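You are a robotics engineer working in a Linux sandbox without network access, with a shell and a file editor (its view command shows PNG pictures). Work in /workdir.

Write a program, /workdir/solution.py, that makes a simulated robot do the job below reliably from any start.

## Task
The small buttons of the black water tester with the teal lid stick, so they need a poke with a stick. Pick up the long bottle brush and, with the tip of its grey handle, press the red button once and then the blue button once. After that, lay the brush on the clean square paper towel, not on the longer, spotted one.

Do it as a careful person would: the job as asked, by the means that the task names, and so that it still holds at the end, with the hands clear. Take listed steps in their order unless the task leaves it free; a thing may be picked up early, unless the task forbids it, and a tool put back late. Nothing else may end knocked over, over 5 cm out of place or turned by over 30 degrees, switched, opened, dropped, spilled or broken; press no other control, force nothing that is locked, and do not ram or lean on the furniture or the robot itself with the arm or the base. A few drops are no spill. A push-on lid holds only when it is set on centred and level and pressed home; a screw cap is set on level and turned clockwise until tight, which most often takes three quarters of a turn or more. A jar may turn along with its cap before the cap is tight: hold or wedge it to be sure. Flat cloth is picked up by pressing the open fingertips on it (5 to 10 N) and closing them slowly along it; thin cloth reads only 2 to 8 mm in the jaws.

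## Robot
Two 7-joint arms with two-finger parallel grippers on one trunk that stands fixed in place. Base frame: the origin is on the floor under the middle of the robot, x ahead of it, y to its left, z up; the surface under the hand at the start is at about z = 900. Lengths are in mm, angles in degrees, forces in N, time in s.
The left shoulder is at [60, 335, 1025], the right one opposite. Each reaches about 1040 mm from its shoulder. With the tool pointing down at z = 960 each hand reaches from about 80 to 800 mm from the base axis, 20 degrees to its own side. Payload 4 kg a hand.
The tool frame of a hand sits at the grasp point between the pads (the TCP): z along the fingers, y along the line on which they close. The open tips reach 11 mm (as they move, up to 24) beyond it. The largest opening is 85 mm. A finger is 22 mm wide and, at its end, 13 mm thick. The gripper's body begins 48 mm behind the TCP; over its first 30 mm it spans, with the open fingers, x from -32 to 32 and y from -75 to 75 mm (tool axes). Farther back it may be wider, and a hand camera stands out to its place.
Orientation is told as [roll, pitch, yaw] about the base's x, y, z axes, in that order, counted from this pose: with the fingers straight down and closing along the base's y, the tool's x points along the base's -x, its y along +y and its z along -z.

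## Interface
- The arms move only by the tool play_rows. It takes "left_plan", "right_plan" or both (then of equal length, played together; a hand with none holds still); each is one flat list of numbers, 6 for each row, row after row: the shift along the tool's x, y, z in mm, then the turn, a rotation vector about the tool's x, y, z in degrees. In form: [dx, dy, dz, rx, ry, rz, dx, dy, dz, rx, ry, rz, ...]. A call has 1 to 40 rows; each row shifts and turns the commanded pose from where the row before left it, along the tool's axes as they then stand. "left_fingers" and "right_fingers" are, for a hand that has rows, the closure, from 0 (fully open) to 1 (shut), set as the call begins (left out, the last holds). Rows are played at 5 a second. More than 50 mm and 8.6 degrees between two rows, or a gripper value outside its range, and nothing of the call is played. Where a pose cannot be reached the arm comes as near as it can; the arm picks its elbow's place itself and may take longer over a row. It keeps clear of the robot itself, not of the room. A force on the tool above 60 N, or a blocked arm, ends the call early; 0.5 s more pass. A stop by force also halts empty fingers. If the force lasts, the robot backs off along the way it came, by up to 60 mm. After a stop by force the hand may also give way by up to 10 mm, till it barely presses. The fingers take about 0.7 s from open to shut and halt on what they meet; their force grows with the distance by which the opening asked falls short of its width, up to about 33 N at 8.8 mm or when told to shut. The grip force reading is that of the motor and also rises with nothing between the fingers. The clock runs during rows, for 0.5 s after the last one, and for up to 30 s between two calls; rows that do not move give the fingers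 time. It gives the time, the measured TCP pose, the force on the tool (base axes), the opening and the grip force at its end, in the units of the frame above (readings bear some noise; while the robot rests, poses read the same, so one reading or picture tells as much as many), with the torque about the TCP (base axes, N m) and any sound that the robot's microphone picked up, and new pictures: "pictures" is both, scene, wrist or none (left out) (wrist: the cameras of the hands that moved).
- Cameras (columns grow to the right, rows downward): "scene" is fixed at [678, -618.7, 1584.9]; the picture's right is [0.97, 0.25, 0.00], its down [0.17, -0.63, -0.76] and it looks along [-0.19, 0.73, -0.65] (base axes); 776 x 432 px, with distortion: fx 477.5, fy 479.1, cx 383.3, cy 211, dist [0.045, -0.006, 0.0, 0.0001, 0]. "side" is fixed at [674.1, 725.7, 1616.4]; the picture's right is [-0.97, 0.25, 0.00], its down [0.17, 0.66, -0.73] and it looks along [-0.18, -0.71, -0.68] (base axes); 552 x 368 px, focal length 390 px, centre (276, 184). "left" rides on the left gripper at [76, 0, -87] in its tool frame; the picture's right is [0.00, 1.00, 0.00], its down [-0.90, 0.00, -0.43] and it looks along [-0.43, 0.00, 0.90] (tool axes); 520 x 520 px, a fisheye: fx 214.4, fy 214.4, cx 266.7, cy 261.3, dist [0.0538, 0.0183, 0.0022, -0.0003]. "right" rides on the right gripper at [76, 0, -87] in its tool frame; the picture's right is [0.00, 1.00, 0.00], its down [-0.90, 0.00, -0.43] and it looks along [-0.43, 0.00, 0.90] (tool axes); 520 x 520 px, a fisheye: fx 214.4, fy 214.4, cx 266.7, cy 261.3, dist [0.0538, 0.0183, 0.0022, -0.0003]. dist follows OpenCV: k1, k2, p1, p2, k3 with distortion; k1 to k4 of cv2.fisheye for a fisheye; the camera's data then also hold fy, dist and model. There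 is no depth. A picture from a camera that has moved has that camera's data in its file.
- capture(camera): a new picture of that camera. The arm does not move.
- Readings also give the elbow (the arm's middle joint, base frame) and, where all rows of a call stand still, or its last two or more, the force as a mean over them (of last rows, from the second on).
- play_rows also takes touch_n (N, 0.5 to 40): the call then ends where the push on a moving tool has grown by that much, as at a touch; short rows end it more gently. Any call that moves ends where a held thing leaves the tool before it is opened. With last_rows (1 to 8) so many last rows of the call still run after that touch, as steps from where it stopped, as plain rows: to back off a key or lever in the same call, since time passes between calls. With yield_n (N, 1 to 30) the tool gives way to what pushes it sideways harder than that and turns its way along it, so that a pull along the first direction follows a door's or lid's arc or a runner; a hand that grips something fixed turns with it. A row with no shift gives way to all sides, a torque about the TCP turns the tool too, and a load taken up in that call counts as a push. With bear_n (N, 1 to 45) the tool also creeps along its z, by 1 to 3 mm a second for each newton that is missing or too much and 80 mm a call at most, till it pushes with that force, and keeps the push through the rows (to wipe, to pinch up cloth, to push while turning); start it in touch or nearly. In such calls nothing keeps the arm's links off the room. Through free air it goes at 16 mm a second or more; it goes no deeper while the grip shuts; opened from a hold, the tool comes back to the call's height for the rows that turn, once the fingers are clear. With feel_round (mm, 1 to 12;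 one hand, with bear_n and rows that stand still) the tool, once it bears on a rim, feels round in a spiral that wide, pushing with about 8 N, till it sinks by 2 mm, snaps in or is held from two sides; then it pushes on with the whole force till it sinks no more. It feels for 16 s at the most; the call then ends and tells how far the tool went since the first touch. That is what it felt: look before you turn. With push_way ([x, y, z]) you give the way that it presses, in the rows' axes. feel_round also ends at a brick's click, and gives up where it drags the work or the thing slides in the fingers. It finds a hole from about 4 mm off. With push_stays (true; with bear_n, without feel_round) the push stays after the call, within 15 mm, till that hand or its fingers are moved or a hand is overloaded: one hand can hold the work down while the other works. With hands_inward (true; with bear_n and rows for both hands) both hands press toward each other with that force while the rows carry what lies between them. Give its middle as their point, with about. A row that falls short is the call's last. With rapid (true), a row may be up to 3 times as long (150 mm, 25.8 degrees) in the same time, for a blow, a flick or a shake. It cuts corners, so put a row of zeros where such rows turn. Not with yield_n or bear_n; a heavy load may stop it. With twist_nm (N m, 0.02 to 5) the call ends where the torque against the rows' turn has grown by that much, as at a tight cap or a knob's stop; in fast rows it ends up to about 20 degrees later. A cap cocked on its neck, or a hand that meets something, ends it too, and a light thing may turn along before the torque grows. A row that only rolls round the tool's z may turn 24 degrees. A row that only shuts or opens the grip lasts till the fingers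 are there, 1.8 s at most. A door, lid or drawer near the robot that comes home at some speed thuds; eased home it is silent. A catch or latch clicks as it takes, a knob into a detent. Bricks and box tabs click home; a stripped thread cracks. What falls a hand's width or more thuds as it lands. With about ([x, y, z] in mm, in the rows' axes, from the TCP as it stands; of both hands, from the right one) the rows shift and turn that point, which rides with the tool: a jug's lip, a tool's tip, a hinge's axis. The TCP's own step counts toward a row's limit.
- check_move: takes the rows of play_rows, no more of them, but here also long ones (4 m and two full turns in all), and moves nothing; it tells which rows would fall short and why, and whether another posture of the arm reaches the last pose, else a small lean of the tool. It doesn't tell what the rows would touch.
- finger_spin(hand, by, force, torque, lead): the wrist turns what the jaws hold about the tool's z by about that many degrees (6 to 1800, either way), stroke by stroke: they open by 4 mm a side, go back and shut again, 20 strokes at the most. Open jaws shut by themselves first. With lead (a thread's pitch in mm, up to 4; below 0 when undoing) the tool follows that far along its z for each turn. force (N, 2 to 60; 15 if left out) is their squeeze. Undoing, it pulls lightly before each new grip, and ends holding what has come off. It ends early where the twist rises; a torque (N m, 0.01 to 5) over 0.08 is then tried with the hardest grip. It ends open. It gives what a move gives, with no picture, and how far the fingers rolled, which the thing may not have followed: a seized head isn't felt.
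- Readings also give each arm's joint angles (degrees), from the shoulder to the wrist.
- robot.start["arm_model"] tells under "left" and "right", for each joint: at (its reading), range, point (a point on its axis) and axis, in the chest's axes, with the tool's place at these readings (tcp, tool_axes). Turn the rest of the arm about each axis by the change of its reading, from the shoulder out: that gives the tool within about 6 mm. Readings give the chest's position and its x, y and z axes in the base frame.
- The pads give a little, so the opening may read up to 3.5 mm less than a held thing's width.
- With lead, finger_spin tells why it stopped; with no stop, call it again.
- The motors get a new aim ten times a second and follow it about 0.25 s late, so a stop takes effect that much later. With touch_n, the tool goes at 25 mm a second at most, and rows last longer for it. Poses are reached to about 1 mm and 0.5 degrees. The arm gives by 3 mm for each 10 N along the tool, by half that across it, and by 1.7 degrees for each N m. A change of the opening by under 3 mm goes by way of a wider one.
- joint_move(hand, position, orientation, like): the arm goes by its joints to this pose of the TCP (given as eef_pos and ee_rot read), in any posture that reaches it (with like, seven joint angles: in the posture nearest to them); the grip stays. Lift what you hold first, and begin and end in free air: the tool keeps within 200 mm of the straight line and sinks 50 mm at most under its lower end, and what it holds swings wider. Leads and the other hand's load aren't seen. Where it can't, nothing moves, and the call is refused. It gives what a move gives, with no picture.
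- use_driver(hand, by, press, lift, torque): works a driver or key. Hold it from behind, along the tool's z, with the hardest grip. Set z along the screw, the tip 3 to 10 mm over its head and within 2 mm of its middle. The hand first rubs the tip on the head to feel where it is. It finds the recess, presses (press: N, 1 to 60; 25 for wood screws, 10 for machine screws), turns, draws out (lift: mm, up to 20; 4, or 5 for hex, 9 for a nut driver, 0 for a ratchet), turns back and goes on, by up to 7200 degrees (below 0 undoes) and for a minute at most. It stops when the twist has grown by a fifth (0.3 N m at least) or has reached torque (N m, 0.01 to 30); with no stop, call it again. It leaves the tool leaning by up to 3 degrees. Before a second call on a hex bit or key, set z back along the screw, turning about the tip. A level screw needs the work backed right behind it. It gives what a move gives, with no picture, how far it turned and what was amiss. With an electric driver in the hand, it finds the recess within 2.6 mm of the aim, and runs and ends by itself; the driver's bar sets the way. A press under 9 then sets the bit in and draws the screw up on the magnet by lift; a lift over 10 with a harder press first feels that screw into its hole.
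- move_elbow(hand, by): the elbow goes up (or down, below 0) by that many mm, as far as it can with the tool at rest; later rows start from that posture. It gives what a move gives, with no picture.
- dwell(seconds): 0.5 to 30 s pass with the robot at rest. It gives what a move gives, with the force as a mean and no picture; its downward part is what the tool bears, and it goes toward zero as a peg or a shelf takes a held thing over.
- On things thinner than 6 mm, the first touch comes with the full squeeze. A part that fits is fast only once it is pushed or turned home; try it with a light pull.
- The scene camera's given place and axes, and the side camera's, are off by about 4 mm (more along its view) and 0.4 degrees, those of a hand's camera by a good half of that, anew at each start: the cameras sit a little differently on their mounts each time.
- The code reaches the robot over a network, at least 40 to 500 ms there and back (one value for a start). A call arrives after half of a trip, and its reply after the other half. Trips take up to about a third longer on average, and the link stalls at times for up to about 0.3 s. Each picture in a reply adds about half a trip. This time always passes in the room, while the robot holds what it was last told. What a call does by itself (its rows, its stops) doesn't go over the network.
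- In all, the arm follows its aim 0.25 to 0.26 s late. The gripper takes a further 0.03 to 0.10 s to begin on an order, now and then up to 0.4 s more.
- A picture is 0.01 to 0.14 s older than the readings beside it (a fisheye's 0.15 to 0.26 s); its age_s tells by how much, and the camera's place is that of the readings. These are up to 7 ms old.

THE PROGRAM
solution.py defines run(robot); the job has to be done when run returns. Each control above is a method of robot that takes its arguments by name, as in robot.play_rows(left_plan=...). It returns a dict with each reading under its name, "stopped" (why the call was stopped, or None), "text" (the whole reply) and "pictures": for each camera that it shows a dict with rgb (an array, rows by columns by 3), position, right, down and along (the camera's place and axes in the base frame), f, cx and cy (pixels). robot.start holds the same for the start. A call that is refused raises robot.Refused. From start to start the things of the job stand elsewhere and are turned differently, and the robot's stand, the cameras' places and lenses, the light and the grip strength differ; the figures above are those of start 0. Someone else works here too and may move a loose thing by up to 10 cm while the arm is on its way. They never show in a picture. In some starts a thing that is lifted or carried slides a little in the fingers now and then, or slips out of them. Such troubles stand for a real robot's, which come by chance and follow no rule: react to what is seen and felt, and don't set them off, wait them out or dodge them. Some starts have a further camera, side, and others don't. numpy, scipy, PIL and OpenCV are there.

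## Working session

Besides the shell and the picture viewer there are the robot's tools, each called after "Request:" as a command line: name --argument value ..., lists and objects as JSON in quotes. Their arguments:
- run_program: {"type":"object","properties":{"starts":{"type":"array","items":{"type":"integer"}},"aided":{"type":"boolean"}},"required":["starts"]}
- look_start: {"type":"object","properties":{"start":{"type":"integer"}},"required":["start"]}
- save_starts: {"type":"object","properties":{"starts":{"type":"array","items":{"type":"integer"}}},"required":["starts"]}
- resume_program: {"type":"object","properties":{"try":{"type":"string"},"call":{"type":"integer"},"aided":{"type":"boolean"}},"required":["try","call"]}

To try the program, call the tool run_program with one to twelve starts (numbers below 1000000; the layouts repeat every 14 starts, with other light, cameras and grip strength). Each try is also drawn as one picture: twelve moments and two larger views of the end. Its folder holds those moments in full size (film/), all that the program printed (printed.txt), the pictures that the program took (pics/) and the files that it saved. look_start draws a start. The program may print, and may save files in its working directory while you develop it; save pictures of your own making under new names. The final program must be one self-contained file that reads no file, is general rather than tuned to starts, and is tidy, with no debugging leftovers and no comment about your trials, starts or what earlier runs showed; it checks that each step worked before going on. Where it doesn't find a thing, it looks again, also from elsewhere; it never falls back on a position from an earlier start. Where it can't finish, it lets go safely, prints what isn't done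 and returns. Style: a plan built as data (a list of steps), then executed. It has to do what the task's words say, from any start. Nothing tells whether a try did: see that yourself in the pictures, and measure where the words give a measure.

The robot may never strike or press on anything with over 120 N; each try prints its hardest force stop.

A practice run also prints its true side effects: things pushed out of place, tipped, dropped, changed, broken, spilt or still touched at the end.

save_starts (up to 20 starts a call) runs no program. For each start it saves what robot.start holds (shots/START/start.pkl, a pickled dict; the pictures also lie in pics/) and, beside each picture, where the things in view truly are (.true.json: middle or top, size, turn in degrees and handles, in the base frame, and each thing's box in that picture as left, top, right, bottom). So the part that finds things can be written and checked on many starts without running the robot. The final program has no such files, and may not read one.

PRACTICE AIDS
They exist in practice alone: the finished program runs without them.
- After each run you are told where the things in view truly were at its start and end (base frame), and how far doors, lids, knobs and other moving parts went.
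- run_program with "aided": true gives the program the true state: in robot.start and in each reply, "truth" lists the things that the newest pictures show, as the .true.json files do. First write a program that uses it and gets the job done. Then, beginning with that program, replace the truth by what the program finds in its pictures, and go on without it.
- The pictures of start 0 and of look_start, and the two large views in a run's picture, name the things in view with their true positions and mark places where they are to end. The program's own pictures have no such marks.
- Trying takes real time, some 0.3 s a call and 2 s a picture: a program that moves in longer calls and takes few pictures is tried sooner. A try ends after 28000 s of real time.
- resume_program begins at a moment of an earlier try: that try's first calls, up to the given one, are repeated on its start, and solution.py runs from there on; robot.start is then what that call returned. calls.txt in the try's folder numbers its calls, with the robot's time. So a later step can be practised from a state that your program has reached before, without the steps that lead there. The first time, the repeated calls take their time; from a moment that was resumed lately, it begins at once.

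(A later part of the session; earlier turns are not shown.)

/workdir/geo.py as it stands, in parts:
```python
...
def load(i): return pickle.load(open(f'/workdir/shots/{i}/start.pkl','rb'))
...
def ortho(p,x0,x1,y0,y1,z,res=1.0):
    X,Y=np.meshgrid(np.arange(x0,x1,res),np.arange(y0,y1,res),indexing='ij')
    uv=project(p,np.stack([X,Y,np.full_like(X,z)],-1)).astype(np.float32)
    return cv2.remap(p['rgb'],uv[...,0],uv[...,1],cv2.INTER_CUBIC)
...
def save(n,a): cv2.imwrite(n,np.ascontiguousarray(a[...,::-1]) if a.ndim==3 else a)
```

```bash
cd /workdir; ls runs/002_start6 runs/002_start6/film; grep -v "^     " runs/002_start6/printed.txt | sed 's/left joints allow a turn about the tool.s z of//; s/right joints allow a turn about the tool.s z of//' | cut -c1-330; grep -E "push|touch|above|lift|closed" runs/002_start6/printed.txt | grep "^     " | cut -c1-200 | grep -E "brush|'now': [1-9]|'now': 0.[1-9]"
```

```text
runs/002_start6:
calls.txt
film
film.png
log.pkl
pics
printed.txt
solution.py

runs/002_start6/film:
00_0s.png
01_19s.png
02_33s.png
03_37s.png
04_50s.png
05_61s.png
06_73s.png
07_84s.png
08_95s.png
09_100s.png
10_112s.png
11_119s.png
{'left': np.float64(-180.0), 'right': np.float64(180.1)}
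[4.5] park right p=[450.4, -329.7, 1200.5] want=[ 450 -330 1200] hp=[60.   0.1] F=[-0.3, -0.8, 1.1] T=[0.01, -0.01, 0.01] w=85.2 gf=0.2 q=[17.9, 11.8, 25.0, 65.6, -5.3, 103.8, 65.4] stop=None [": [270.0, -110.0]"]
[9.6] hover left p=[433.2, 219.2, 1130.1] want=[ 433.3  219.  1130. ] hp=[-20.9 -12.1] F=[0.1, 0.1, -0.9] T=[0.0, 0.01, 0.02] w=85.2 gf=0.1 q=[59.1, 34.3, 83.1, 70.3, -27.6, 112.2, 37.1] stop=None [": [160.0, -220.0]"]
[11.5] low left p=[449.4, 211.8, 1004.9] want=[ 448.8  213.  1004.9] hp=[-21.1 -12.1] F=[0.0, 0.1, -0.3] T=[0.02, -0.04, -0.01] w=55.1 gf=0.2 q=[59.5, 41.3, 78.1, 85.9, -32.6, 94.7, 40.0] stop=None [": [160.0, -230.0]"]
[14.5] watch right p=[453.8, -111.9, 1079.4] want=[ 453.3 -111.  1080. ] hp=[89.6 64.9] F=[0.9, -1.3, -0.7] T=[0.04, 0.0, 0.0] w=85.2 gf=0.1 q=[5.4, 22.4, 19.6, 109.1, -68.9, 87.1, 133.4] stop=None [": [310.0, -40.0]"]
[18.4] down left p=[432.8, 220.4, 926.3] want=[433.3 219.  926.6] hp=[-21.1 -12. ] F=[-0.7, 0.2, -0.6] T=[-0.02, 0.0, 0.02] w=55.1 gf=0.1 q=[60.4, 45.0, 76.0, 98.0, -36.7, 82.8, 44.7] stop=None [": [230.0, -240.0]"]
[21.4] close left p=[432.8, 220.4, 926.4] want=None hp=[-21.1 -12. ] F=[-0.2, 0.8, 0.4] T=[0.01, 0.03, 0.01] w=24.0 gf=37.9 q=[60.4, 45.0, 76.0, 98.1, -36.7, 82.8, 44.7] stop=None [": [230.0, -240.0]"]
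[24.2] lift left p=[433.6, 219.9, 1076.3] want=[ 433.3  219.  1076.6] hp=[-21.1 -12. ] F=[0.4, 0.3, -1.7] T=[0.07, 0.03, 0.04] w=24.0 gf=37.6 q=[61.2, 35.8, 81.8, 79.5, -28.1, 103.3, 38.3] stop=None [": [160.0, -230.0]"]
[26.8] back right p=[501.3, -249.0, 1149.6] want=[ 500 -250 1150] hp=[55.2 64.9] F=[0.5, -0.2, -0.6] T=[-0.02, -0.03, 0.0] w=85.2 gf=0.1 q=[-2.7, 6.6, 28.3, 115.2, -72.6, 75.8, 117.7] stop=None [": [290.0, -50.0]"]
[29.3] turn left p=[601.0, 180.2, 1099.5] want=[ 600  180 1100] hp=[-19.8  20.1] F=[0.0, 0.5, 0.2] T=[0.0, -0.03, 0.02] w=24.0 gf=38.1 q=[57.8, 34.9, 80.6, 77.4, -46.6, 79.0, 37.8] stop=None [": [160.0, -220.0]"]
[32.8] above left p=[816.7, 108.6, 1092.5] want=[ 818.8  109.1 1091.6] hp=[-20.   73.4] F=[0.1, -0.4, -1.4] T=[0.02, 0.0, 0.01] w=24.0 gf=37.6 q=[49.7, 48.2, 63.7, 93.4, -134.7, 42.3, 104.0] stop=None [": [160.0, -360.0]"]
[36.0] watch right p=[739.9, -26.5, 1029.8] want=[ 740.  -25. 1029.] hp=[55.  74.9] F=[0.6, -0.2, -0.3] T=[-0.04, 0.01, 0.01] w=85.2 gf=0.1 q=[16.6, 43.7, 16.4, 92.0, -114.4, 58.9, 132.1] stop=None [": [320.0, -50.0]"]
[37.8] over left p=[819.0, 109.2, 1072.2] want=[ 818.8  109.1 1071.6] hp=[-20.1  73.1] F=[0.7, 0.3, -0.6] T=[0.0, 0.05, -0.01] w=24.0 gf=37.9 q=[49.3, 50.5, 63.5, 94.0, -137.6, 43.9, 105.6] stop=None [": [160.0, -360.0]"]
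[38.9] near left p=[818.9, 109.4, 1049.6] want=[ 818.8  109.1 1049.6] hp=[-20.1  73.1] F=[-0.2, 0.2, -0.4] T=[0.0, 0.01, 0.03] w=24.0 gf=38.0 q=[49.2, 53.0, 63.4, 95.2, -141.2, 45.8, 107.6] stop=None [": [160.0, -360.0]"]
[41.0]  left p=[818.9, 109.4, 1049.6] want=None hp=[-20.1  73.1] F=[0.9, -1.2, -0.8] T=[-0.01, 0.01, -0.01] w=24.0 gf=37.9 q=[49.2, 53.0, 63.4, 95.2, -141.2, 45.7, 107.6] stop=None [": [160.0, -360.0]"]
[44.9] touch left p=[818.7, 109.0, 1036.9] want=[ 818.8  109.1 1033.6] hp=[-20.1  73.1] F=[0.1, -0.8, 0.8] T=[-0.02, -0.02, -0.01] w=24.0 gf=37.3 q=[49.2, 54.6, 63.4, 95.9, -143.4, 46.9, 108.7] stop=stopped in row 15 (left hand): the force on the tool changed by as much as was asked; the commanded pose now lies on the row's line
[46.7] push left p=[818.7, 109.0, 1036.7] want=None hp=[-20.   73.1] F=[1.0, -0.3, 2.1] T=[0.02, -0.03, -0.02] w=24.0 gf=37.6 q=[49.2, 54.6, 63.4, 95.9, -143.4, 46.9, 108.7] stop=None [": [160.0, -360.0]"]
[48.5] push left p=[818.6, 109.0, 1036.7] want=None hp=[-20.1  73.2] F=[0.4, 0.1, 1.6] T=[-0.03, -0.03, 0.0] w=24.0 gf=38.2 q=[49.2, 54.6, 63.4, 95.9, -143.5, 47.0, 108.8] stop=None [": [160.0, -360.0]"]
[50.3] push left p=[818.6, 109.0, 1036.6] want=None hp=[-20.1  73.2] F=[0.9, 0.3, 3.1] T=[-0.06, -0.02, 0.0] w=24.0 gf=37.3 q=[49.2, 54.7, 63.4, 96.0, -143.7, 47.1, 108.8] stop=None [": [160.0, -360.0]"]
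[52.1] push left p=[818.6, 109.0, 1036.6] want=None hp=[-20.1  73.3] F=[-0.4, 0.1, 3.4] T=[-0.06, -0.02, -0.02] w=24.0 gf=37.7 q=[49.2, 54.7, 63.4, 96.0, -143.7, 47.1, 108.9] stop=None [": [160.0, -360.0]"]
[53.9] push left p=[818.5, 109.0, 1036.6] want=None hp=[-20.1  73.3] F=[0.7, -0.1, 4.5] T=[-0.04, -0.01, -0.01] w=24.0 gf=37.8 q=[49.2, 54.7, 63.4, 96.0, -143.9, 47.2, 108.9] stop=None [": [160.0, -360.0]"]
[55.8] push left p=[818.5, 109.1, 1036.6] want=None hp=[-20.   73.4] F=[-0.4, 0.2, 4.9] T=[0.01, -0.03, 0.0] w=24.0 gf=38.4 q=[49.2, 54.8, 63.4, 96.1, -144.0, 47.3, 109.0] stop=None [": [160.0, -360.0]"]
[57.6] push left p=[818.5, 109.1, 1036.5] want=None hp=[-20.1  73.5] F=[-0.6, 0.0, 7.0] T=[-0.08, 0.0, 0.01] w=24.0 gf=38.1 q=[49.2, 54.9, 63.4, 96.1, -144.2, 47.4, 109.1] stop=None [": [160.0, -360.0]"]
[59.4] push left p=[818.6, 109.1, 1036.5] want=None hp=[-20.2  73.6] F=[-0.7, 0.9, 8.0] T=[-0.02, -0.06, -0.02] w=24.0 gf=37.6 q=[49.2, 54.9, 63.4, 96.1, -144.3, 47.5, 109.1] stop=None [": [160.0, -360.0]"]
[61.1] push left p=[818.6, 109.0, 1036.5] want=None hp=[-20.1  73.6] F=[0.1, 0.1, 7.3] T=[-0.04, -0.09, 0.02] w=24.0 gf=37.8 q=[49.2, 54.9, 63.5, 96.1, -144.4, 47.5, 109.2] stop=None [": [160.0, -360.0]"]
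[62.9] push left p=[818.6, 109.0, 1036.5] want=None hp=[-20.1  73.6] F=[-0.9, 0.0, 8.6] T=[-0.02, -0.08, -0.03] w=24.0 gf=38.1 q=[49.2, 55.0, 63.5, 96.2, -144.5, 47.6, 109.2] stop=None [": [160.0, -360.0]"]
[64.7] push left p=[818.7, 109.0, 1036.5] want=None hp=[-20.2  73.7] F=[0.3, 0.5, 9.9] T=[-0.05, -0.05, -0.01] w=24.0 gf=38.5 q=[49.2, 55.0, 63.5, 96.2, -144.6, 47.7, 109.3] stop=None [": [160.0, -360.0]"]
[66.5] push left p=[818.3, 109.2, 1036.4] want=None hp=[-20.2  74. ] F=[2.1, -0.4, 10.0] T=[-0.14, -0.17, 0.0] w=24.0 gf=37.7 q=[49.3, 55.2, 63.6, 96.5, -145.3, 48.1, 109.7] stop=None [": [160.0, -360.0]"]
[67.9] off left p=[819.3, 109.3, 1072.9] want=[ 818.8  109.1 1081.6] hp=[-19.8  72.3] F=[-0.1, -0.2, -1.0] T=[0.03, -0.04, 0.0] w=24.0 gf=37.4 q=[49.5, 50.1, 63.6, 93.5, -135.8, 42.6, 104.6] stop=None [": [160.0, -360.0]"]
[69.8] over left p=[818.2, 151.5, 1071.9] want=[ 818.8  152.1 1071.6] hp=[-20.1  73.3] F=[-0.4, -0.4, -0.2] T=[0.01, 0.01, 0.0] w=24.0 gf=38.0 q=[45.3, 49.9, 63.9, 96.1, -136.7, 49.3, 107.0] stop=None [": [150.0, -360.0]"]
[70.7] near left p=[819.8, 152.8, 1048.7] want=[ 818.8  152.1 1049.6] hp=[-19.9  73.3] F=[0.1, -0.5, -1.0] T=[-0.04, 0.02, 0.03] w=24.0 gf=38.2 q=[44.9, 52.6, 63.5, 97.1, -140.3, 51.0, 109.4] stop=None [": [150.0, -360.0]"]
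[72.8]  left p=[819.5, 152.7, 1048.9] want=None hp=[-20.   73.3] F=[0.2, -0.1, -1.4] T=[0.0, 0.02, -0.01] w=24.0 gf=37.6 q=[44.9, 52.5, 63.5, 97.2, -140.2, 51.0, 109.3] stop=None [": [150.0, -360.0]"]
[76.6] touch left p=[817.7, 151.5, 1037.0] want=[ 818.8  152.1 1033.6] hp=[-19.9  73.4] F=[-0.1, 0.4, 0.9] T=[0.0, 0.0, 0.04] w=24.0 gf=37.7 q=[45.0, 53.8, 63.3, 98.0, -142.3, 52.0, 110.6] stop=stopped in row 15 (left hand): the force on the tool changed by as much as was asked; the commanded pose now lies on the row's line, as 
[78.4] push left p=[817.7, 151.5, 1036.5] want=None hp=[-20.   73.4] F=[0.1, 0.1, 2.4] T=[-0.01, -0.05, 0.04] w=24.0 gf=37.6 q=[45.0, 53.9, 63.3, 98.1, -142.4, 52.1, 110.6] stop=None [": [150.0, -360.0]"]
[80.2] push left p=[817.6, 151.5, 1036.5] want=None hp=[-19.9  73.4] F=[-0.9, -1.2, 2.9] T=[-0.03, -0.02, 0.01] w=24.0 gf=38.0 q=[45.0, 53.9, 63.3, 98.1, -142.5, 52.1, 110.7] stop=None [": [150.0, -360.0]"]
[82.0] push left p=[817.9, 151.5, 1036.5] want=None hp=[-20.   73.5] F=[-0.3, 0.3, 3.9] T=[-0.07, -0.01, 0.01] w=24.0 gf=37.4 q=[45.0, 54.0, 63.3, 98.1, -142.6, 52.2, 110.8] stop=None [": [150.0, -360.0]"]
[83.8] push left p=[817.8, 151.5, 1036.5] want=None hp=[-20.   73.6] F=[0.7, 0.4, 5.4] T=[-0.03, -0.03, 0.01] w=24.0 gf=37.9 q=[45.0, 54.0, 63.3, 98.2, -142.8, 52.3, 110.8] stop=None [": [150.0, -360.0]"]
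[85.5] push left p=[817.8, 151.6, 1036.5] want=None hp=[-20.   73.7] F=[-1.0, 0.8, 6.3] T=[-0.01, -0.01, 0.0] w=24.0 gf=37.5 q=[45.0, 54.1, 63.3, 98.2, -142.9, 52.5, 110.9] stop=None [": [150.0, -360.0]"]
[87.3] push left p=[817.8, 151.6, 1036.5] want=None hp=[-20.   73.7] F=[0.2, 0.2, 6.3] T=[0.02, -0.04, 0.02] w=24.0 gf=37.8 q=[45.0, 54.1, 63.4, 98.2, -143.0, 52.5, 110.9] stop=None [": [150.0, -360.0]"]
[89.1] push left p=[817.8, 151.6, 1036.4] want=None hp=[-20.   73.7] F=[-0.2, -0.3, 6.9] T=[-0.04, -0.06, 0.0] w=24.0 gf=37.5 q=[45.0, 54.1, 63.3, 98.3, -143.1, 52.6, 111.0] stop=None [": [150.0, -360.0]"]
[90.9] push left p=[817.8, 151.6, 1036.4] want=None hp=[-20.   73.8] F=[0.2, -0.3, 7.0] T=[-0.01, -0.02, 0.0] w=24.0 gf=38.3 q=[45.0, 54.2, 63.3, 98.3, -143.3, 52.7, 111.1] stop=None [": [150.0, -360.0]"]
[92.7] push left p=[817.8, 151.7, 1036.4] want=None hp=[-20.   73.9] F=[-0.2, 0.2, 7.9] T=[-0.07, -0.04, 0.0] w=24.0 gf=37.8 q=[45.0, 54.2, 63.3, 98.3, -143.4, 52.8, 111.1] stop=None [": [150.0, -360.0]"]
[94.5] push left p=[817.6, 151.6, 1036.3] want=None hp=[-20.   74.1] F=[0.4, 1.0, 8.6] T=[-0.06, -0.11, 0.01] w=24.0 gf=37.6 q=[45.1, 54.4, 63.4, 98.5, -143.9, 52.9, 111.4] stop=None [": [150.0, -360.0]"]
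[96.2] push left p=[817.5, 151.6, 1036.3] want=None hp=[-20.   74.1] F=[-0.7, 0.5, 9.7] T=[-0.01, -0.05, 0.02] w=24.0 gf=38.0 q=[45.1, 54.3, 63.4, 98.5, -143.9, 52.9, 111.4] stop=None [": [150.0, -360.0]"]
[98.0] push left p=[817.7, 151.7, 1036.3] want=None hp=[-20.   74.1] F=[-0.2, 0.6, 10.2] T=[-0.05, -0.08, -0.05] w=24.0 gf=37.9 q=[45.0, 54.3, 63.4, 98.5, -143.8, 53.0, 111.3] stop=None [": [150.0, -360.0]"]
[99.4] off left p=[819.1, 151.8, 1072.2] want=[ 818.8  152.1 1081.6] hp=[-20.   72.1] F=[-0.1, -0.4, -1.4] T=[0.01, -0.03, 0.04] w=24.0 gf=38.1 q=[45.1, 49.3, 63.8, 95.2, -134.1, 47.9, 105.6] stop=None [": [150.0, -360.0]"]
[103.6] park right p=[450.1, -249.5, 1198.8] want=[ 450 -250 1200] hp=[54.9 40.1] F=[-0.1, 0.2, -0.2] T=[-0.01, 0.02, 0.03] w=85.2 gf=0.0 q=[14.9, -5.1, 28.7, 96.2, -35.8, 74.9, 74.5] stop=None [": [250.0, -100.0]"]
[105.5] away left p=[619.4, 199.0, 1120.3] want=[ 620  200 1120] hp=[-19.9  73.1] F=[0.2, -0.2, -0.8] T=[0.02, 0.01, -0.01] w=24.0 gf=37.9 q=[69.2, 24.2, 83.4, 129.4, -129.7, 51.4, 125.1] stop=None [": [110.0, -340.0]"]
[109.9] overtowel left p=[438.3, 469.1, 1075.7] want=[ 437.5  469.4 1076.6] hp=[-48.1 -11.9] F=[0.7, -0.5, 0.0] T=[0.05, 0.01, -0.01] w=24.0 gf=37.8 q=[36.2, 32.3, 82.8, 84.4, -20.2, 89.9, 92.9] stop=None [": [100.0, -300.0]"]
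[111.8] lower left p=[437.1, 469.8, 941.9] want=[437.5 469.4 941.6] hp=[-48. -12.] F=[0.2, -0.2, -0.4] T=[0.01, 0.03, -0.01] w=24.0 gf=38.0 q=[33.5, 40.4, 76.2, 100.9, -28.7, 71.0, 97.3] stop=None [": [110.0, -310.0]"]
[114.4] set left p=[437.3, 469.0, 926.9] want=[437.5 469.4 922.6] hp=[-48.1 -11.9] F=[-0.7, -0.7, 1.4] T=[-0.01, -0.02, 0.02] w=24.0 gf=37.9 q=[32.7, 41.2, 74.6, 102.2, -29.7, 68.8, 97.6] stop=stopped in row 10 (left hand): the force on the tool changed by as much as was asked; the commanded pose now lies on the row's line, as f
[116.7] open left p=[437.3, 468.9, 927.0] want=None hp=[-48.1 -11.9] F=[-0.5, 0.0, 0.4] T=[-0.01, 0.02, 0.01] w=46.6 gf=0.0 q=[32.7, 41.2, 74.6, 102.2, -29.7, 68.8, 97.6] stop=None [": [170.0, -310.0]"]
[118.4] up left p=[437.9, 469.6, 1106.2] want=[ 437.5  469.4 1106.6] hp=[-48.1 -11.9] F=[0.0, 0.1, -0.1] T=[0.0, 0.01, 0.0] w=46.6 gf=0.2 q=[34.9, 30.8, 82.3, 79.2, -18.7, 94.9, 92.2] stop=None [": [100.0, -300.0]"]
     closed left {'name': 'bottle brush', 'centre': [519.0, 183.0, 932.0], 'size': [328.0, 58.0, 65.0], 'yaw': -21.0, 'tilt': 0, 'foot_top_z': [900.0, 965.0], 'handles': [[416.0, 227.0, 913.0]]}
     closed right {'name': 'bottle brush', 'centre': [519.0, 183.0, 932.0], 'size': [328.0, 58.0, 65.0], 'yaw': -21.0, 'tilt': 0, 'foot_top_z': [900.0, 965.0], 'handles': [[416.0, 227.0, 913.0]]}
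     lift left {'name': 'bottle brush', 'centre': [521.0, 183.0, 1082.0], 'size': [328.0, 58.0, 65.0], 'yaw': -21.0, 'tilt': 0, 'foot_top_z': [1049.0, 1115.0], 'handles': [[417.0, 226.0, 1063.0]]}
     lift right {'name': 'bottle brush', 'centre': [521.0, 183.0, 1082.0], 'size': [328.0, 58.0, 65.0], 'yaw': -21.0, 'tilt': 0, 'foot_top_z': [1049.0, 1115.0], 'handles': [[417.0, 226.0, 1062.0]]}
     above left {'name': 'bottle brush', 'centre': [818.0, 105.0, 1187.0], 'size': [328.0, 58.0, 65.0], 'yaw': -21.0, 'tilt': 85, 'foot_top_z': [1020.0, 1353.0], 'handles': [[828.0, 104.0, 1073.0]]}
     above right {'name': 'bottle brush', 'centre': [818.0, 105.0, 1187.0], 'size': [328.0, 58.0, 65.0], 'yaw': -21.0, 'tilt': 85, 'foot_top_z': [1020.0, 1353.0], 'handles': [[828.0, 104.0, 1073.0]]}
     above scene {'name': 'bottle brush', 'centre': [818.0, 105.0, 1187.0], 'size': [328.0, 58.0, 65.0], 'yaw': -21.0, 'tilt': 85, 'foot_top_z': [1020.0, 1353.0], 'handles': [[828.0, 104.0, 1073.0]]}
     touch right {'name': 'bottle brush', 'centre': [820.0, 105.0, 1131.0], 'size': [328.0, 58.0, 65.0], 'yaw': -22.0, 'tilt': 85, 'foot_top_z': [965.0, 1298.0], 'handles': [[830.0, 105.0, 1018.0]]}
     touch right {'name': 'power button', 'centre': [830.0, 105.0, 964.0], 'handles': [[830.0, 105.0, 966.0]], 'now': 2.7}
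     push right {'name': 'bottle brush', 'centre': [820.0, 105.0, 1131.0], 'size': [328.0, 58.0, 65.0], 'yaw': -22.0, 'tilt': 85, 'foot_top_z': [965.0, 1298.0], 'handles': [[830.0, 105.0, 1018.0]]}
     push right {'name': 'power button', 'centre': [830.0, 105.0, 963.0], 'handles': [[830.0, 105.0, 966.0]], 'now': 3.0}
     push right {'name': 'bottle brush', 'centre': [820.0, 105.0, 1131.0], 'size': [328.0, 58.0, 65.0], 'yaw': -21.0, 'tilt': 85, 'foot_top_z': [965.0, 1298.0], 'handles': [[830.0, 105.0, 1018.0]]}
     push right {'name': 'power button', 'centre': [830.0, 105.0, 963.0], 'handles': [[830.0, 105.0, 966.0]], 'now': 3.0}
     push right {'name': 'bottle brush', 'centre': [820.0, 105.0, 1131.0], 'size': [328.0, 58.0, 65.0], 'yaw': -21.0, 'tilt': 85, 'foot_top_z': [965.0, 1298.0], 'handles': [[830.0, 105.0, 1018.0]]}
     push right {'name': 'power button', 'centre': [830.0, 105.0, 963.0], 'handles': [[830.0, 105.0, 966.0]], 'now': 3.0}
     push right {'name': 'bottle brush', 'centre': [820.0, 105.0, 1131.0], 'size': [328.0, 58.0, 65.0], 'yaw': -21.0, 'tilt': 85, 'foot_top_z': [965.0, 1298.0], 'handles': [[830.0, 105.0, 1018.0]]}
     push right {'name': 'power button', 'centre': [830.0, 105.0, 963.0], 'handles': [[830.0, 105.0, 966.0]], 'now': 3.0}
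     push right {'name': 'bottle brush', 'centre': [820.0, 105.0, 1131.0], 'size': [328.0, 58.0, 65.0], 'yaw': -21.0, 'tilt': 85, 'foot_top_z': [965.0, 1298.0], 'handles': [[830.0, 105.0, 1018.0]]}
     push right {'name': 'power button', 'centre': [830.0, 105.0, 963.0], 'handles': [[830.0, 105.0, 966.0]], 'now': 3.0}
     push right {'name': 'bottle brush', 'centre': [820.0, 105.0, 1131.0], 'size': [328.0, 58.0, 65.0], 'yaw': -20.0, 'tilt': 85, 'foot_top_z': [965.0, 1298.0], 'handles': [[830.0, 105.0, 1018.0]]}
     push right {'name': 'power button', 'centre': [830.0, 105.0, 963.0], 'handles': [[830.0, 105.0, 966.0]], 'now': 3.0}
     push right {'name': 'bottle brush', 'centre': [820.0, 105.0, 1131.0], 'size': [328.0, 58.0, 65.0], 'yaw': -20.0, 'tilt': 85, 'foot_top_z': [965.0, 1297.0], 'handles': [[830.0, 105.0, 1018.0]]}
     push right {'name': 'power button', 'centre': [830.0, 105.0, 963.0], 'handles': [[830.0, 105.0, 966.0]], 'now': 3.0}
     push right {'name': 'bottle brush', 'centre': [820.0, 105.0, 1131.0], 'size': [328.0, 58.0, 65.0], 'yaw': -20.0, 'tilt': 85, 'foot_top_z': [965.0, 1297.0], 'handles': [[830.0, 105.0, 1018.0]]}
     push right {'name': 'power button', 'centre': [830.0, 105.0, 963.0], 'handles': [[830.0, 105.0, 966.0]], 'now': 3.0}
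     push right {'name': 'bottle brush', 'centre': [820.0, 105.0, 1131.0], 'size': [328.0, 58.0, 65.0], 'yaw': -20.0, 'tilt': 85, 'foot_top_z': [965.0, 1298.0], 'handles': [[830.0, 105.0, 1018.0]]}
     push right {'name': 'power button', 'centre': [830.0, 105.0, 963.0], 'handles': [[830.0, 105.0, 966.0]], 'now': 3.0}
     push right {'name': 'bottle brush', 'centre': [820.0, 105.0, 1131.0], 'size': [328.0, 58.0, 65.0], 'yaw': -20.0, 'tilt': 85, 'foot_top_z': [965.0, 1298.0], 'handles': [[830.0, 105.0, 1018.0]]}
     push right {'name': 'power button', 'centre': [830.0, 105.0, 963.0], 'handles': [[830.0, 105.0, 966.0]], 'now': 3.0}
     push right {'name': 'bottle brush', 'centre': [820.0, 105.0, 1131.0], 'size': [328.0, 58.0, 65.0], 'yaw': -19.0, 'tilt': 85, 'foot_top_z': [965.0, 1298.0], 'handles': [[830.0, 105.0, 1018.0]]}
     push right {'name': 'power button', 'centre': [830.0, 105.0, 963.0], 'handles': [[830.0, 105.0, 966.0]], 'now': 3.0}
     push right {'name': 'bottle brush', 'centre': [820.0, 106.0, 1131.0], 'size': [328.0, 58.0, 65.0], 'yaw': -19.0, 'tilt': 85, 'foot_top_z': [965.0, 1297.0], 'handles': [[830.0, 105.0, 1018.0]]}
     push right {'name': 'power button', 'centre': [830.0, 105.0, 963.0], 'handles': [[830.0, 105.0, 966.0]], 'now': 3.0}
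     touch right {'name': 'bottle brush', 'centre': [820.0, 147.0, 1132.0], 'size': [328.0, 58.0, 65.0], 'yaw': -21.0, 'tilt': 84, 'foot_top_z': [965.0, 1298.0], 'handles': [[829.0, 147.0, 1018.0]]}
     touch right {'name': 'zero button', 'centre': [830.0, 148.0, 964.0], 'handles': [[830.0, 148.0, 967.0]], 'now': 2.4}
     push right {'name': 'bottle brush', 'centre': [820.0, 147.0, 1131.0], 'size': [328.0, 58.0, 65.0], 'yaw': -21.0, 'tilt': 84, 'foot_top_z': [965.0, 1298.0], 'handles': [[829.0, 147.0, 1018.0]]}
     push right {'name': 'zero button', 'centre': [830.0, 148.0, 963.0], 'handles': [[830.0, 148.0, 966.0]], 'now': 3.0}
     push right {'name': 'bottle brush', 'centre': [820.0, 147.0, 1131.0], 'size': [328.0, 58.0, 65.0], 'yaw': -21.0, 'tilt': 84, 'foot_top_z': [965.0, 1298.0], 'handles': [[829.0, 147.0, 1018.0]]}
     push right {'name': 'zero button', 'centre': [830.0, 148.0, 963.0], 'handles': [[830.0, 148.0, 966.0]], 'now': 3.0}
     push right {'name': 'bottle brush', 'centre': [820.0, 147.0, 1131.0], 'size': [328.0, 58.0, 65.0], 'yaw': -21.0, 'tilt': 85, 'foot_top_z': [965.0, 1298.0], 'handles': [[829.0, 147.0, 1018.0]]}
     push right {'name': 'zero button', 'centre': [830.0, 148.0, 963.0], 'handles': [[830.0, 148.0, 966.0]], 'now': 3.0}
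     push right {'name': 'bottle brush', 'centre': [819.0, 148.0, 1131.0], 'size': [328.0, 58.0, 65.0], 'yaw': -21.0, 'tilt': 85, 'foot_top_z': [965.0, 1298.0], 'handles': [[829.0, 147.0, 1018.0]]}
     push right {'name': 'zero button', 'centre': [830.0, 148.0, 963.0], 'handles': [[830.0, 148.0, 966.0]], 'now': 3.0}
     push right {'name': 'bottle brush', 'centre': [819.0, 148.0, 1131.0], 'size': [328.0, 58.0, 65.0], 'yaw': -20.0, 'tilt': 85, 'foot_top_z': [965.0, 1298.0], 'handles': [[829.0, 148.0, 1018.0]]}
     push right {'name': 'zero button', 'centre': [830.0, 148.0, 963.0], 'handles': [[830.0, 148.0, 966.0]], 'now': 3.0}
     push right {'name': 'bottle brush', 'centre': [819.0, 148.0, 1131.0], 'size': [328.0, 58.0, 65.0], 'yaw': -20.0, 'tilt': 85, 'foot_top_z': [965.0, 1298.0], 'handles': [[829.0, 148.0, 1018.0]]}
     push right {'name': 'zero button', 'centre': [830.0, 148.0, 963.0], 'handles': [[830.0, 148.0, 966.0]], 'now': 3.0}
     push right {'name': 'bottle brush', 'centre': [819.0, 148.0, 1131.0], 'size': [328.0, 58.0, 65.0], 'yaw': -20.0, 'tilt': 85, 'foot_top_z': [965.0, 1298.0], 'handles': [[829.0, 148.0, 1018.0]]}
     push right {'name': 'zero button', 'centre': [830.0, 148.0, 963.0], 'handles': [[830.0, 148.0, 966.0]], 'now': 3.0}
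     push right {'name': 'bottle brush', 'centre': [819.0, 148.0, 1131.0], 'size': [328.0, 58.0, 65.0], 'yaw': -20.0, 'tilt': 85, 'foot_top_z': [965.0, 1298.0], 'handles': [[829.0, 148.0, 1018.0]]}
     push right {'name': 'zero button', 'centre': [830.0, 148.0, 963.0], 'handles': [[830.0, 148.0, 966.0]], 'now': 3.0}
     push right {'name': 'bottle brush', 'centre': [819.0, 148.0, 1131.0], 'size': [328.0, 58.0, 65.0], 'yaw': -19.0, 'tilt': 85, 'foot_top_z': [965.0, 1298.0], 'handles': [[829.0, 148.0, 1018.0]]}
     push right {'name': 'zero button', 'centre': [830.0, 148.0, 963.0], 'handles': [[830.0, 148.0, 966.0]], 'now': 3.0}
     push right {'name': 'bottle brush', 'centre': [819.0, 148.0, 1131.0], 'size': [328.0, 58.0, 65.0], 'yaw': -20.0, 'tilt': 85, 'foot_top_z': [965.0, 1297.0], 'handles': [[829.0, 148.0, 1018.0]]}
     push right {'name': 'zero button', 'centre': [830.0, 148.0, 963.0], 'handles': [[830.0, 148.0, 966.0]], 'now': 3.0}
     push right {'name': 'bottle brush', 'centre': [819.0, 148.0, 1131.0], 'size': [328.0, 58.0, 65.0], 'yaw': -20.0, 'tilt': 85, 'foot_top_z': [965.0, 1297.0], 'handles': [[829.0, 148.0, 1018.0]]}
     push right {'name': 'zero button', 'centre': [830.0, 148.0, 963.0], 'handles': [[830.0, 148.0, 966.0]], 'now': 3.0}
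     push right {'name': 'bottle brush', 'centre': [819.0, 148.0, 1131.0], 'size': [328.0, 58.0, 65.0], 'yaw': -19.0, 'tilt': 85, 'foot_top_z': [965.0, 1298.0], 'handles': [[829.0, 148.0, 1018.0]]}
     push right {'name': 'zero button', 'centre': [830.0, 148.0, 963.0], 'handles': [[830.0, 148.0, 966.0]], 'now': 3.0}
```

View /workdir/runs/002_start6/film.png

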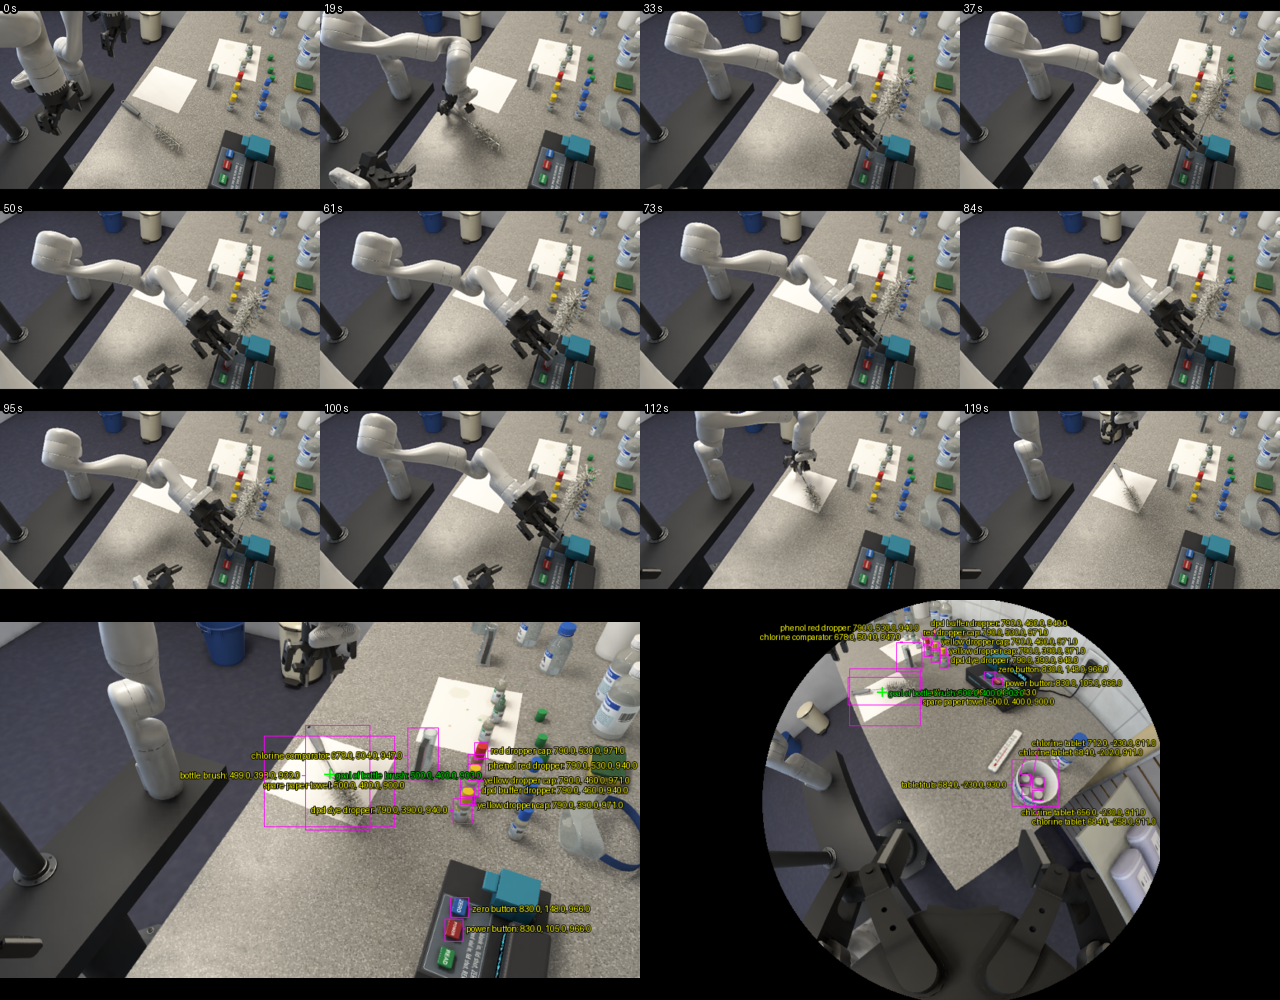

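```bash
cd /workdir; cat > sheet.py <<'E'
import sys
from geo import *
L=pickle.load(open(sys.argv[1]+'/log.pkl','rb'))
if len(sys.argv)<3: print([(i,e['tag'],e['cam']) for i,e in enumerate(L)]); sys.exit()
ims=[]
for i in map(int,sys.argv[2].split(',')):
    a=cv2.resize(L[i]['pic']['rgb'],(520,520)).copy(); cv2.putText(a,f"{i} {L[i]['tag']} {L[i]['cam']}",(3,18),0,.6,(255,255,0),1); ims.append(a)
while len(ims)%3: ims.append(ims[0]*0)
save('z.png',np.vstack([np.hstack(ims[j:j+3]) for j in range(0,len(ims),3)]))
E
python sheet.py runs/002_start6; python sheet.py runs/002_start6 0,1,3,4,5,8,9,14,27
```

```text
[(0, 'hover', 'left'), (1, 'low', 'left'), (2, 'down', 'left'), (3, 'down', 'right'), (4, 'closed', 'left'), (5, 'closed', 'right'), (6, 'lift', 'left'), (7, 'lift', 'right'), (8, 'above', 'left'), (9, 'above', 'right'), (10, 'above', 'scene'), (11, 'near', 'left'), (12, 'near', 'right'), (13, 'touch', 'right'), (14, 'push', 'right'), (15, 'push', 'right'), (16, 'push', 'right'), (17, 'push', 'right'), (18, 'push', 'right'), (19, 'push', 'right'), (20, 'push', 'right'), (21, 'push', 'right'), (22, 'push', 'right'), (23, 'push', 'right'), (24, 'push', 'right'), (25, 'push', 'right'), (26, 'off', 'right'), (27, 'off', 'left'), (28, 'near', 'left'), (29, 'near', 'right'), (30, 'touch', 'right'), (31, 'push', 'right'), (32, 'push', 'right'), (33, 'push', 'right'), (34, 'push', 'right'), (35, 'push', 'right'), (36, 'push', 'right'), (37, 'push', 'right'), (38, 'push', 'right'), (39, 'push', 'right'), (40, 'push', 'right'), (41, 'push', 'right'), (42, 'push', 'right'), (43, 'off', 'right'), (44, 'off', 'left'), (45, 'overtowel', 'left'), (46, 'set', 'left'), (47, 'end', 'left')]
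```

View /workdir/z.png

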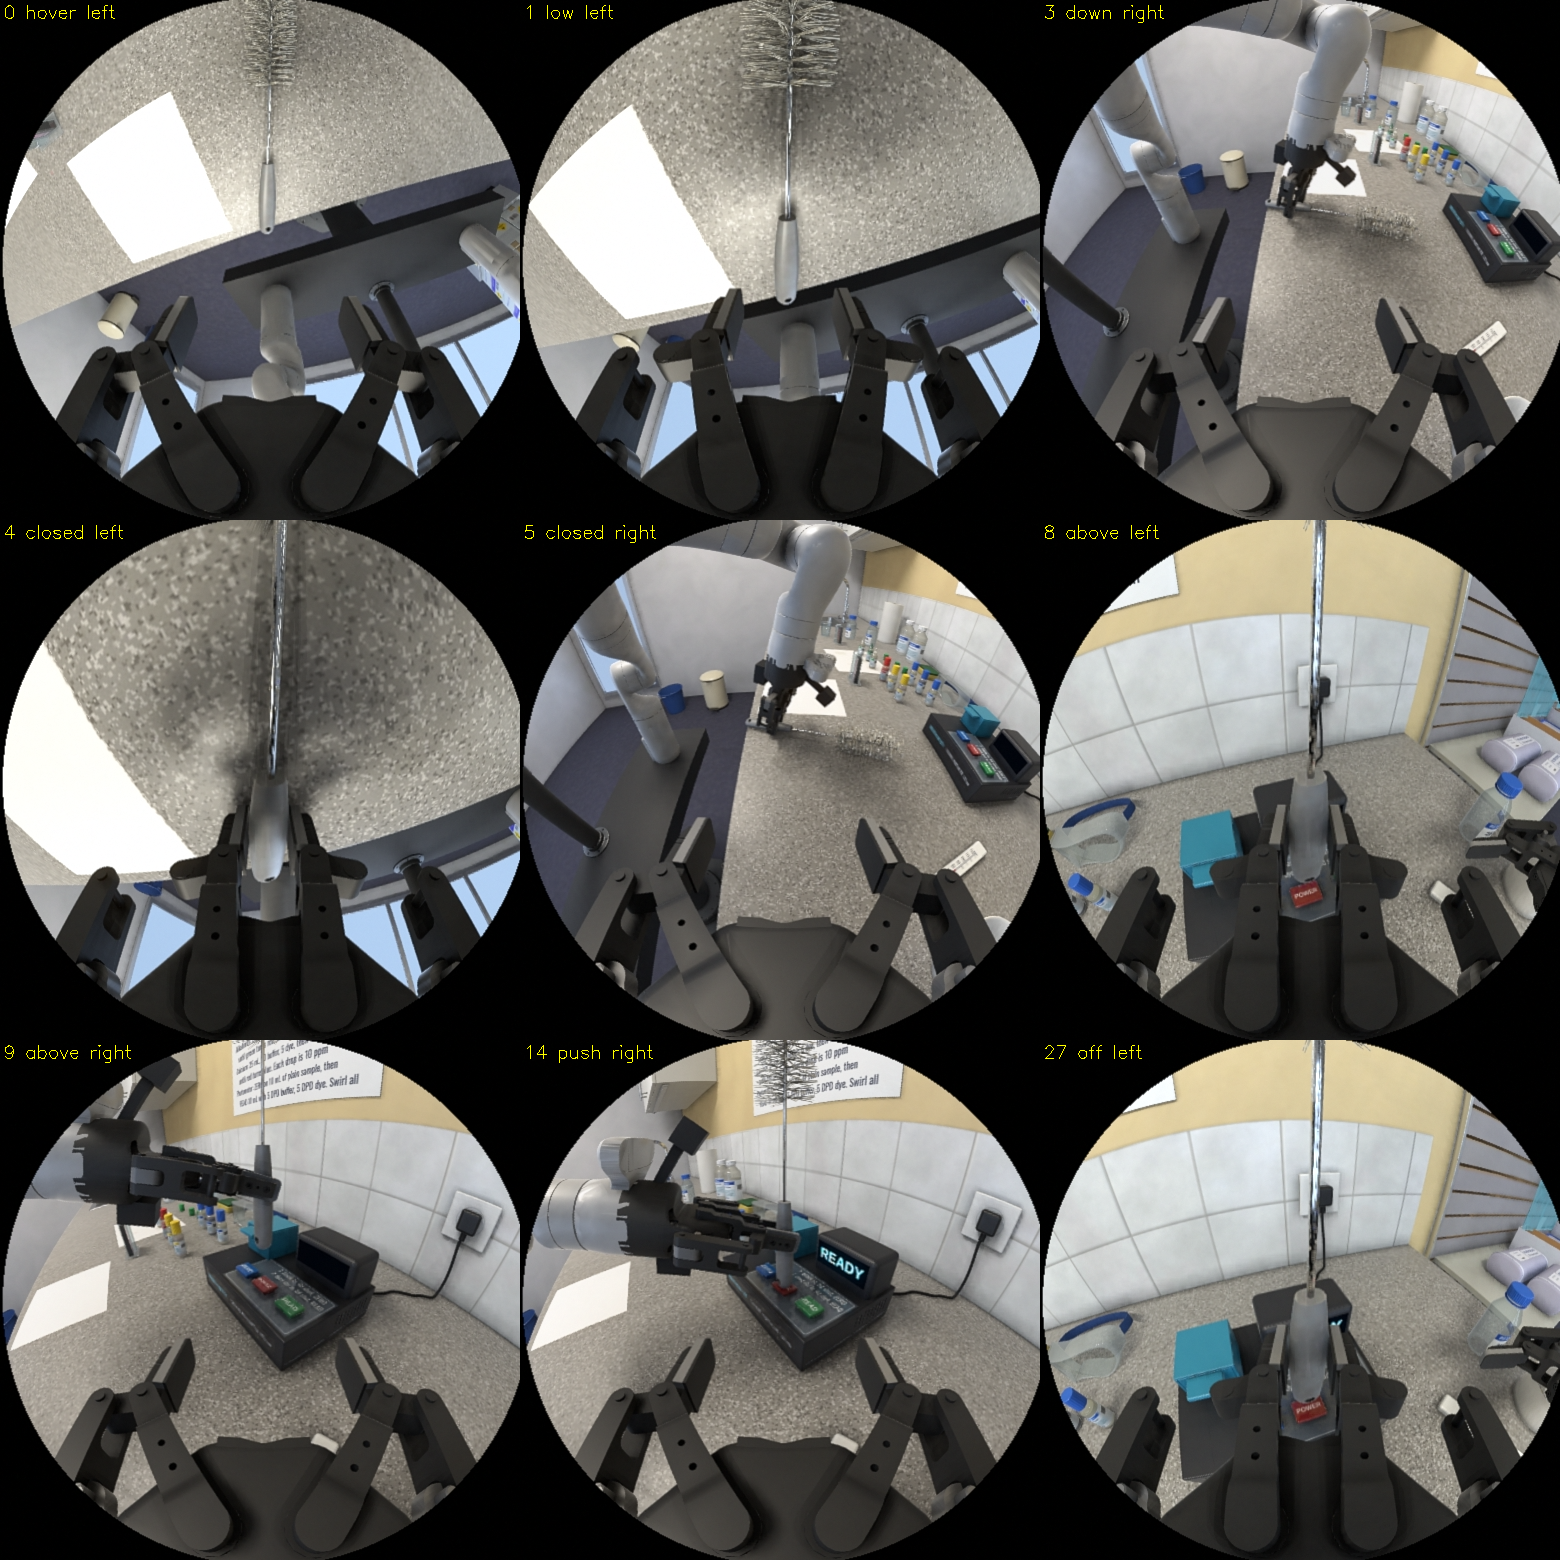

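```bash
cd /workdir; python -c "
from geo import *
L=pickle.load(open('runs/002_start6/log.pkl','rb'))
ims=[cv2.resize(L[i]['pic']['rgb'][140:320,180:380],None,fx=2.6,fy=2.6,interpolation=cv2.INTER_CUBIC) for i in (12,13,26,29,30,43)]
save('z.png',np.vstack([np.hstack(ims[j:j+3]) for j in range(0,6,3)]))
print(L[13]['read']['text'][-600:]); print(L[13]['read'].keys())
"; grep -i -E "sound|click|beep" runs/002_start6/printed.txt | head -3; head -12 runs/002_start6/calls.txt | cut -c1-200
```

```text
0.8]
right_ee_rot: [0.5, 74.9, -124.6]
right_force: [-0.1, 0.7, 0.0]
right_wrist_torque: [-0.06, 0.0, 0.01]
right_gripper_width: 85.2
right_gripper_force: 0.0
right_joint angles: [16.6, 43.6, 16.4, 91.9, -114.3, 58.8, 132.0]
right_elbow: [342.4, -252.8, 1329.5]
left joints allow a turn about the tool's z of: [160.0, -360.0]
chest position: [0.1, -0.0, 1024.9]
chest axes: [[1.0, 0.0, 0.0], [0.0, 1.0, 0.0], [0.0, 0.0, 1.0]]
heard: click
stopped in row 15 (left hand): the force on the tool changed by as much as was asked; the commanded pose now lies on the row's line, as far along as the tool got
dict_keys(['stopped', 'text', 'clock', 'left_eef_pos', 'left_ee_rot', 'left_force', 'left_wrist_torque', 'left_gripper_width', 'left_gripper_force', 'left_joint angles', 'left_elbow', 'right_eef_pos', 'right_ee_rot', 'right_force', 'right_wrist_torque', 'right_gripper_width', 'right_gripper_force', 'right_joint angles', 'right_elbow', "left joints allow a turn about the tool's z of", 'chest position', 'chest axes', 'heard', 'stopped in row 15 (left hand)'])
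[44.9] touch left p=[818.7, 109.0, 1036.9] want=[ 818.8  109.1 1033.6] hp=[-20.1  73.1] F=[0.1, -0.8, 0.8] T=[-0.02, -0.02, -0.01] w=24.0 gf=37.3 q=[49.2, 54.6, 63.4, 95.9, -143.4, 46.9, 108.7] stop=stopped in row 15 (left hand): the force on the tool changed by as much as was asked; the commanded pose now lies on the row's line, as far along as the tool got ["left joints allow a turn about the tool's z of: [160.0, -360.0]", 'heard: click', "stopped in row 15 (left hand): the force on the tool changed by as much as was asked; the commanded pose now lies on the row's line, as far along as the tool got"]
[76.6] touch left p=[817.7, 151.5, 1037.0] want=[ 818.8  152.1 1033.6] hp=[-19.9  73.4] F=[-0.1, 0.4, 0.9] T=[0.0, 0.0, 0.04] w=24.0 gf=37.7 q=[45.0, 53.8, 63.3, 98.0, -142.3, 52.0, 110.6] stop=stopped in row 15 (left hand): the force on the tool changed by as much as was asked; the commanded pose now lies on the row's line, as far along as the tool got ["left joints allow a turn about the tool's z of: [150.0, -360.0]", 'heard: click', "stopped in row 15 (left hand): the force on the tool changed by as much as was asked; the commanded pose now lies on the row's line, as far along as the tool got"]
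1 4.5 s play_rows
2 9.6 s play_rows
3 9.8 s capture
4 11.5 s play_rows
5 11.6 s capture
6 14.5 s play_rows
7 18.4 s play_rows
8 18.6 s capture
9 18.9 s capture
10 21.4 s play_rows
11 21.6 s capture
12 21.9 s capture
```

View /workdir/z.png

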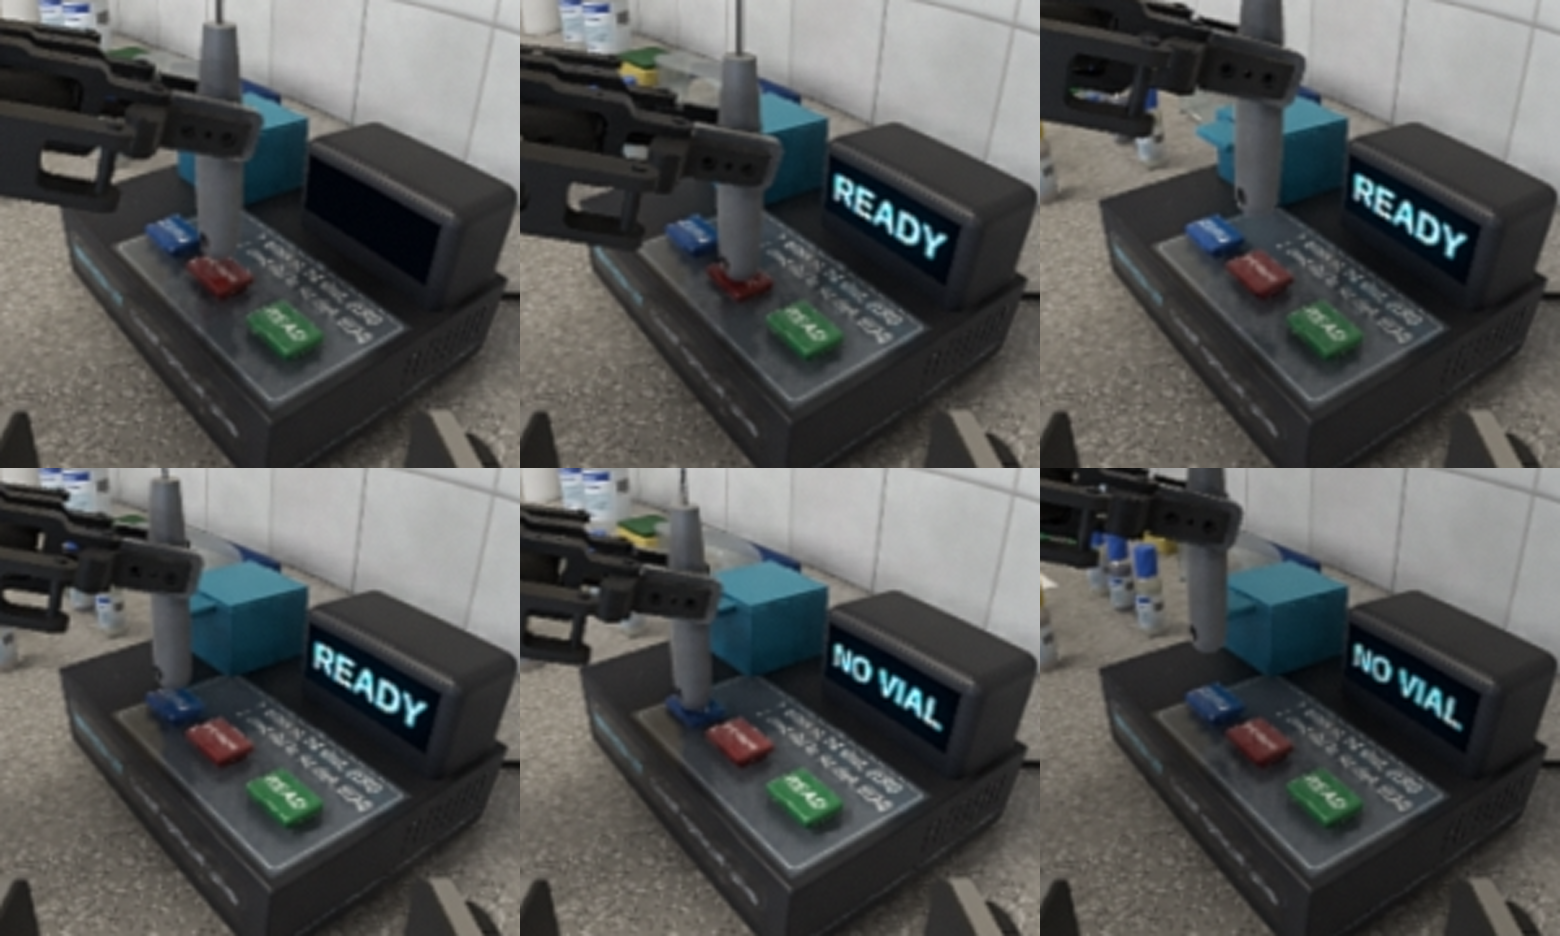

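```bash
cd /workdir; python -c "
from geo import *
L=pickle.load(open('runs/002_start6/log.pkl','rb'))
s=load(6)['pictures']; s7=load(20-13)['pictures']
rows=[]
for z in (969,1005,1015):
  r=[]
  for p,dy in ((s['scene'],0),(s['side'],0),(L[27]['pic'],0),(L[26]['pic'],0)):
    o=ortho(p,770,970,30,250,z,.55).copy()
    for x in range(770,970,20):
        cv2.line(o,(0,int((x-770)/.55)),(8,int((x-770)/.55)),(255,255,0)); cv2.putText(o,str(x),(8,int((x-770)/.55)+4),0,.35,(255,255,0))
    for y in range(30,250,20):
        cv2.line(o,(int((y-30)/.55),0),(int((y-30)/.55),8),(255,255,0));cv2.putText(o,str(y),(int((y-30)/.55)-10,20),0,.35,(255,255,0))
    r.append(o)
  rows.append(np.hstack(r))
save('z.png',np.vstack(rows))
"
```

```text
(no output)
```

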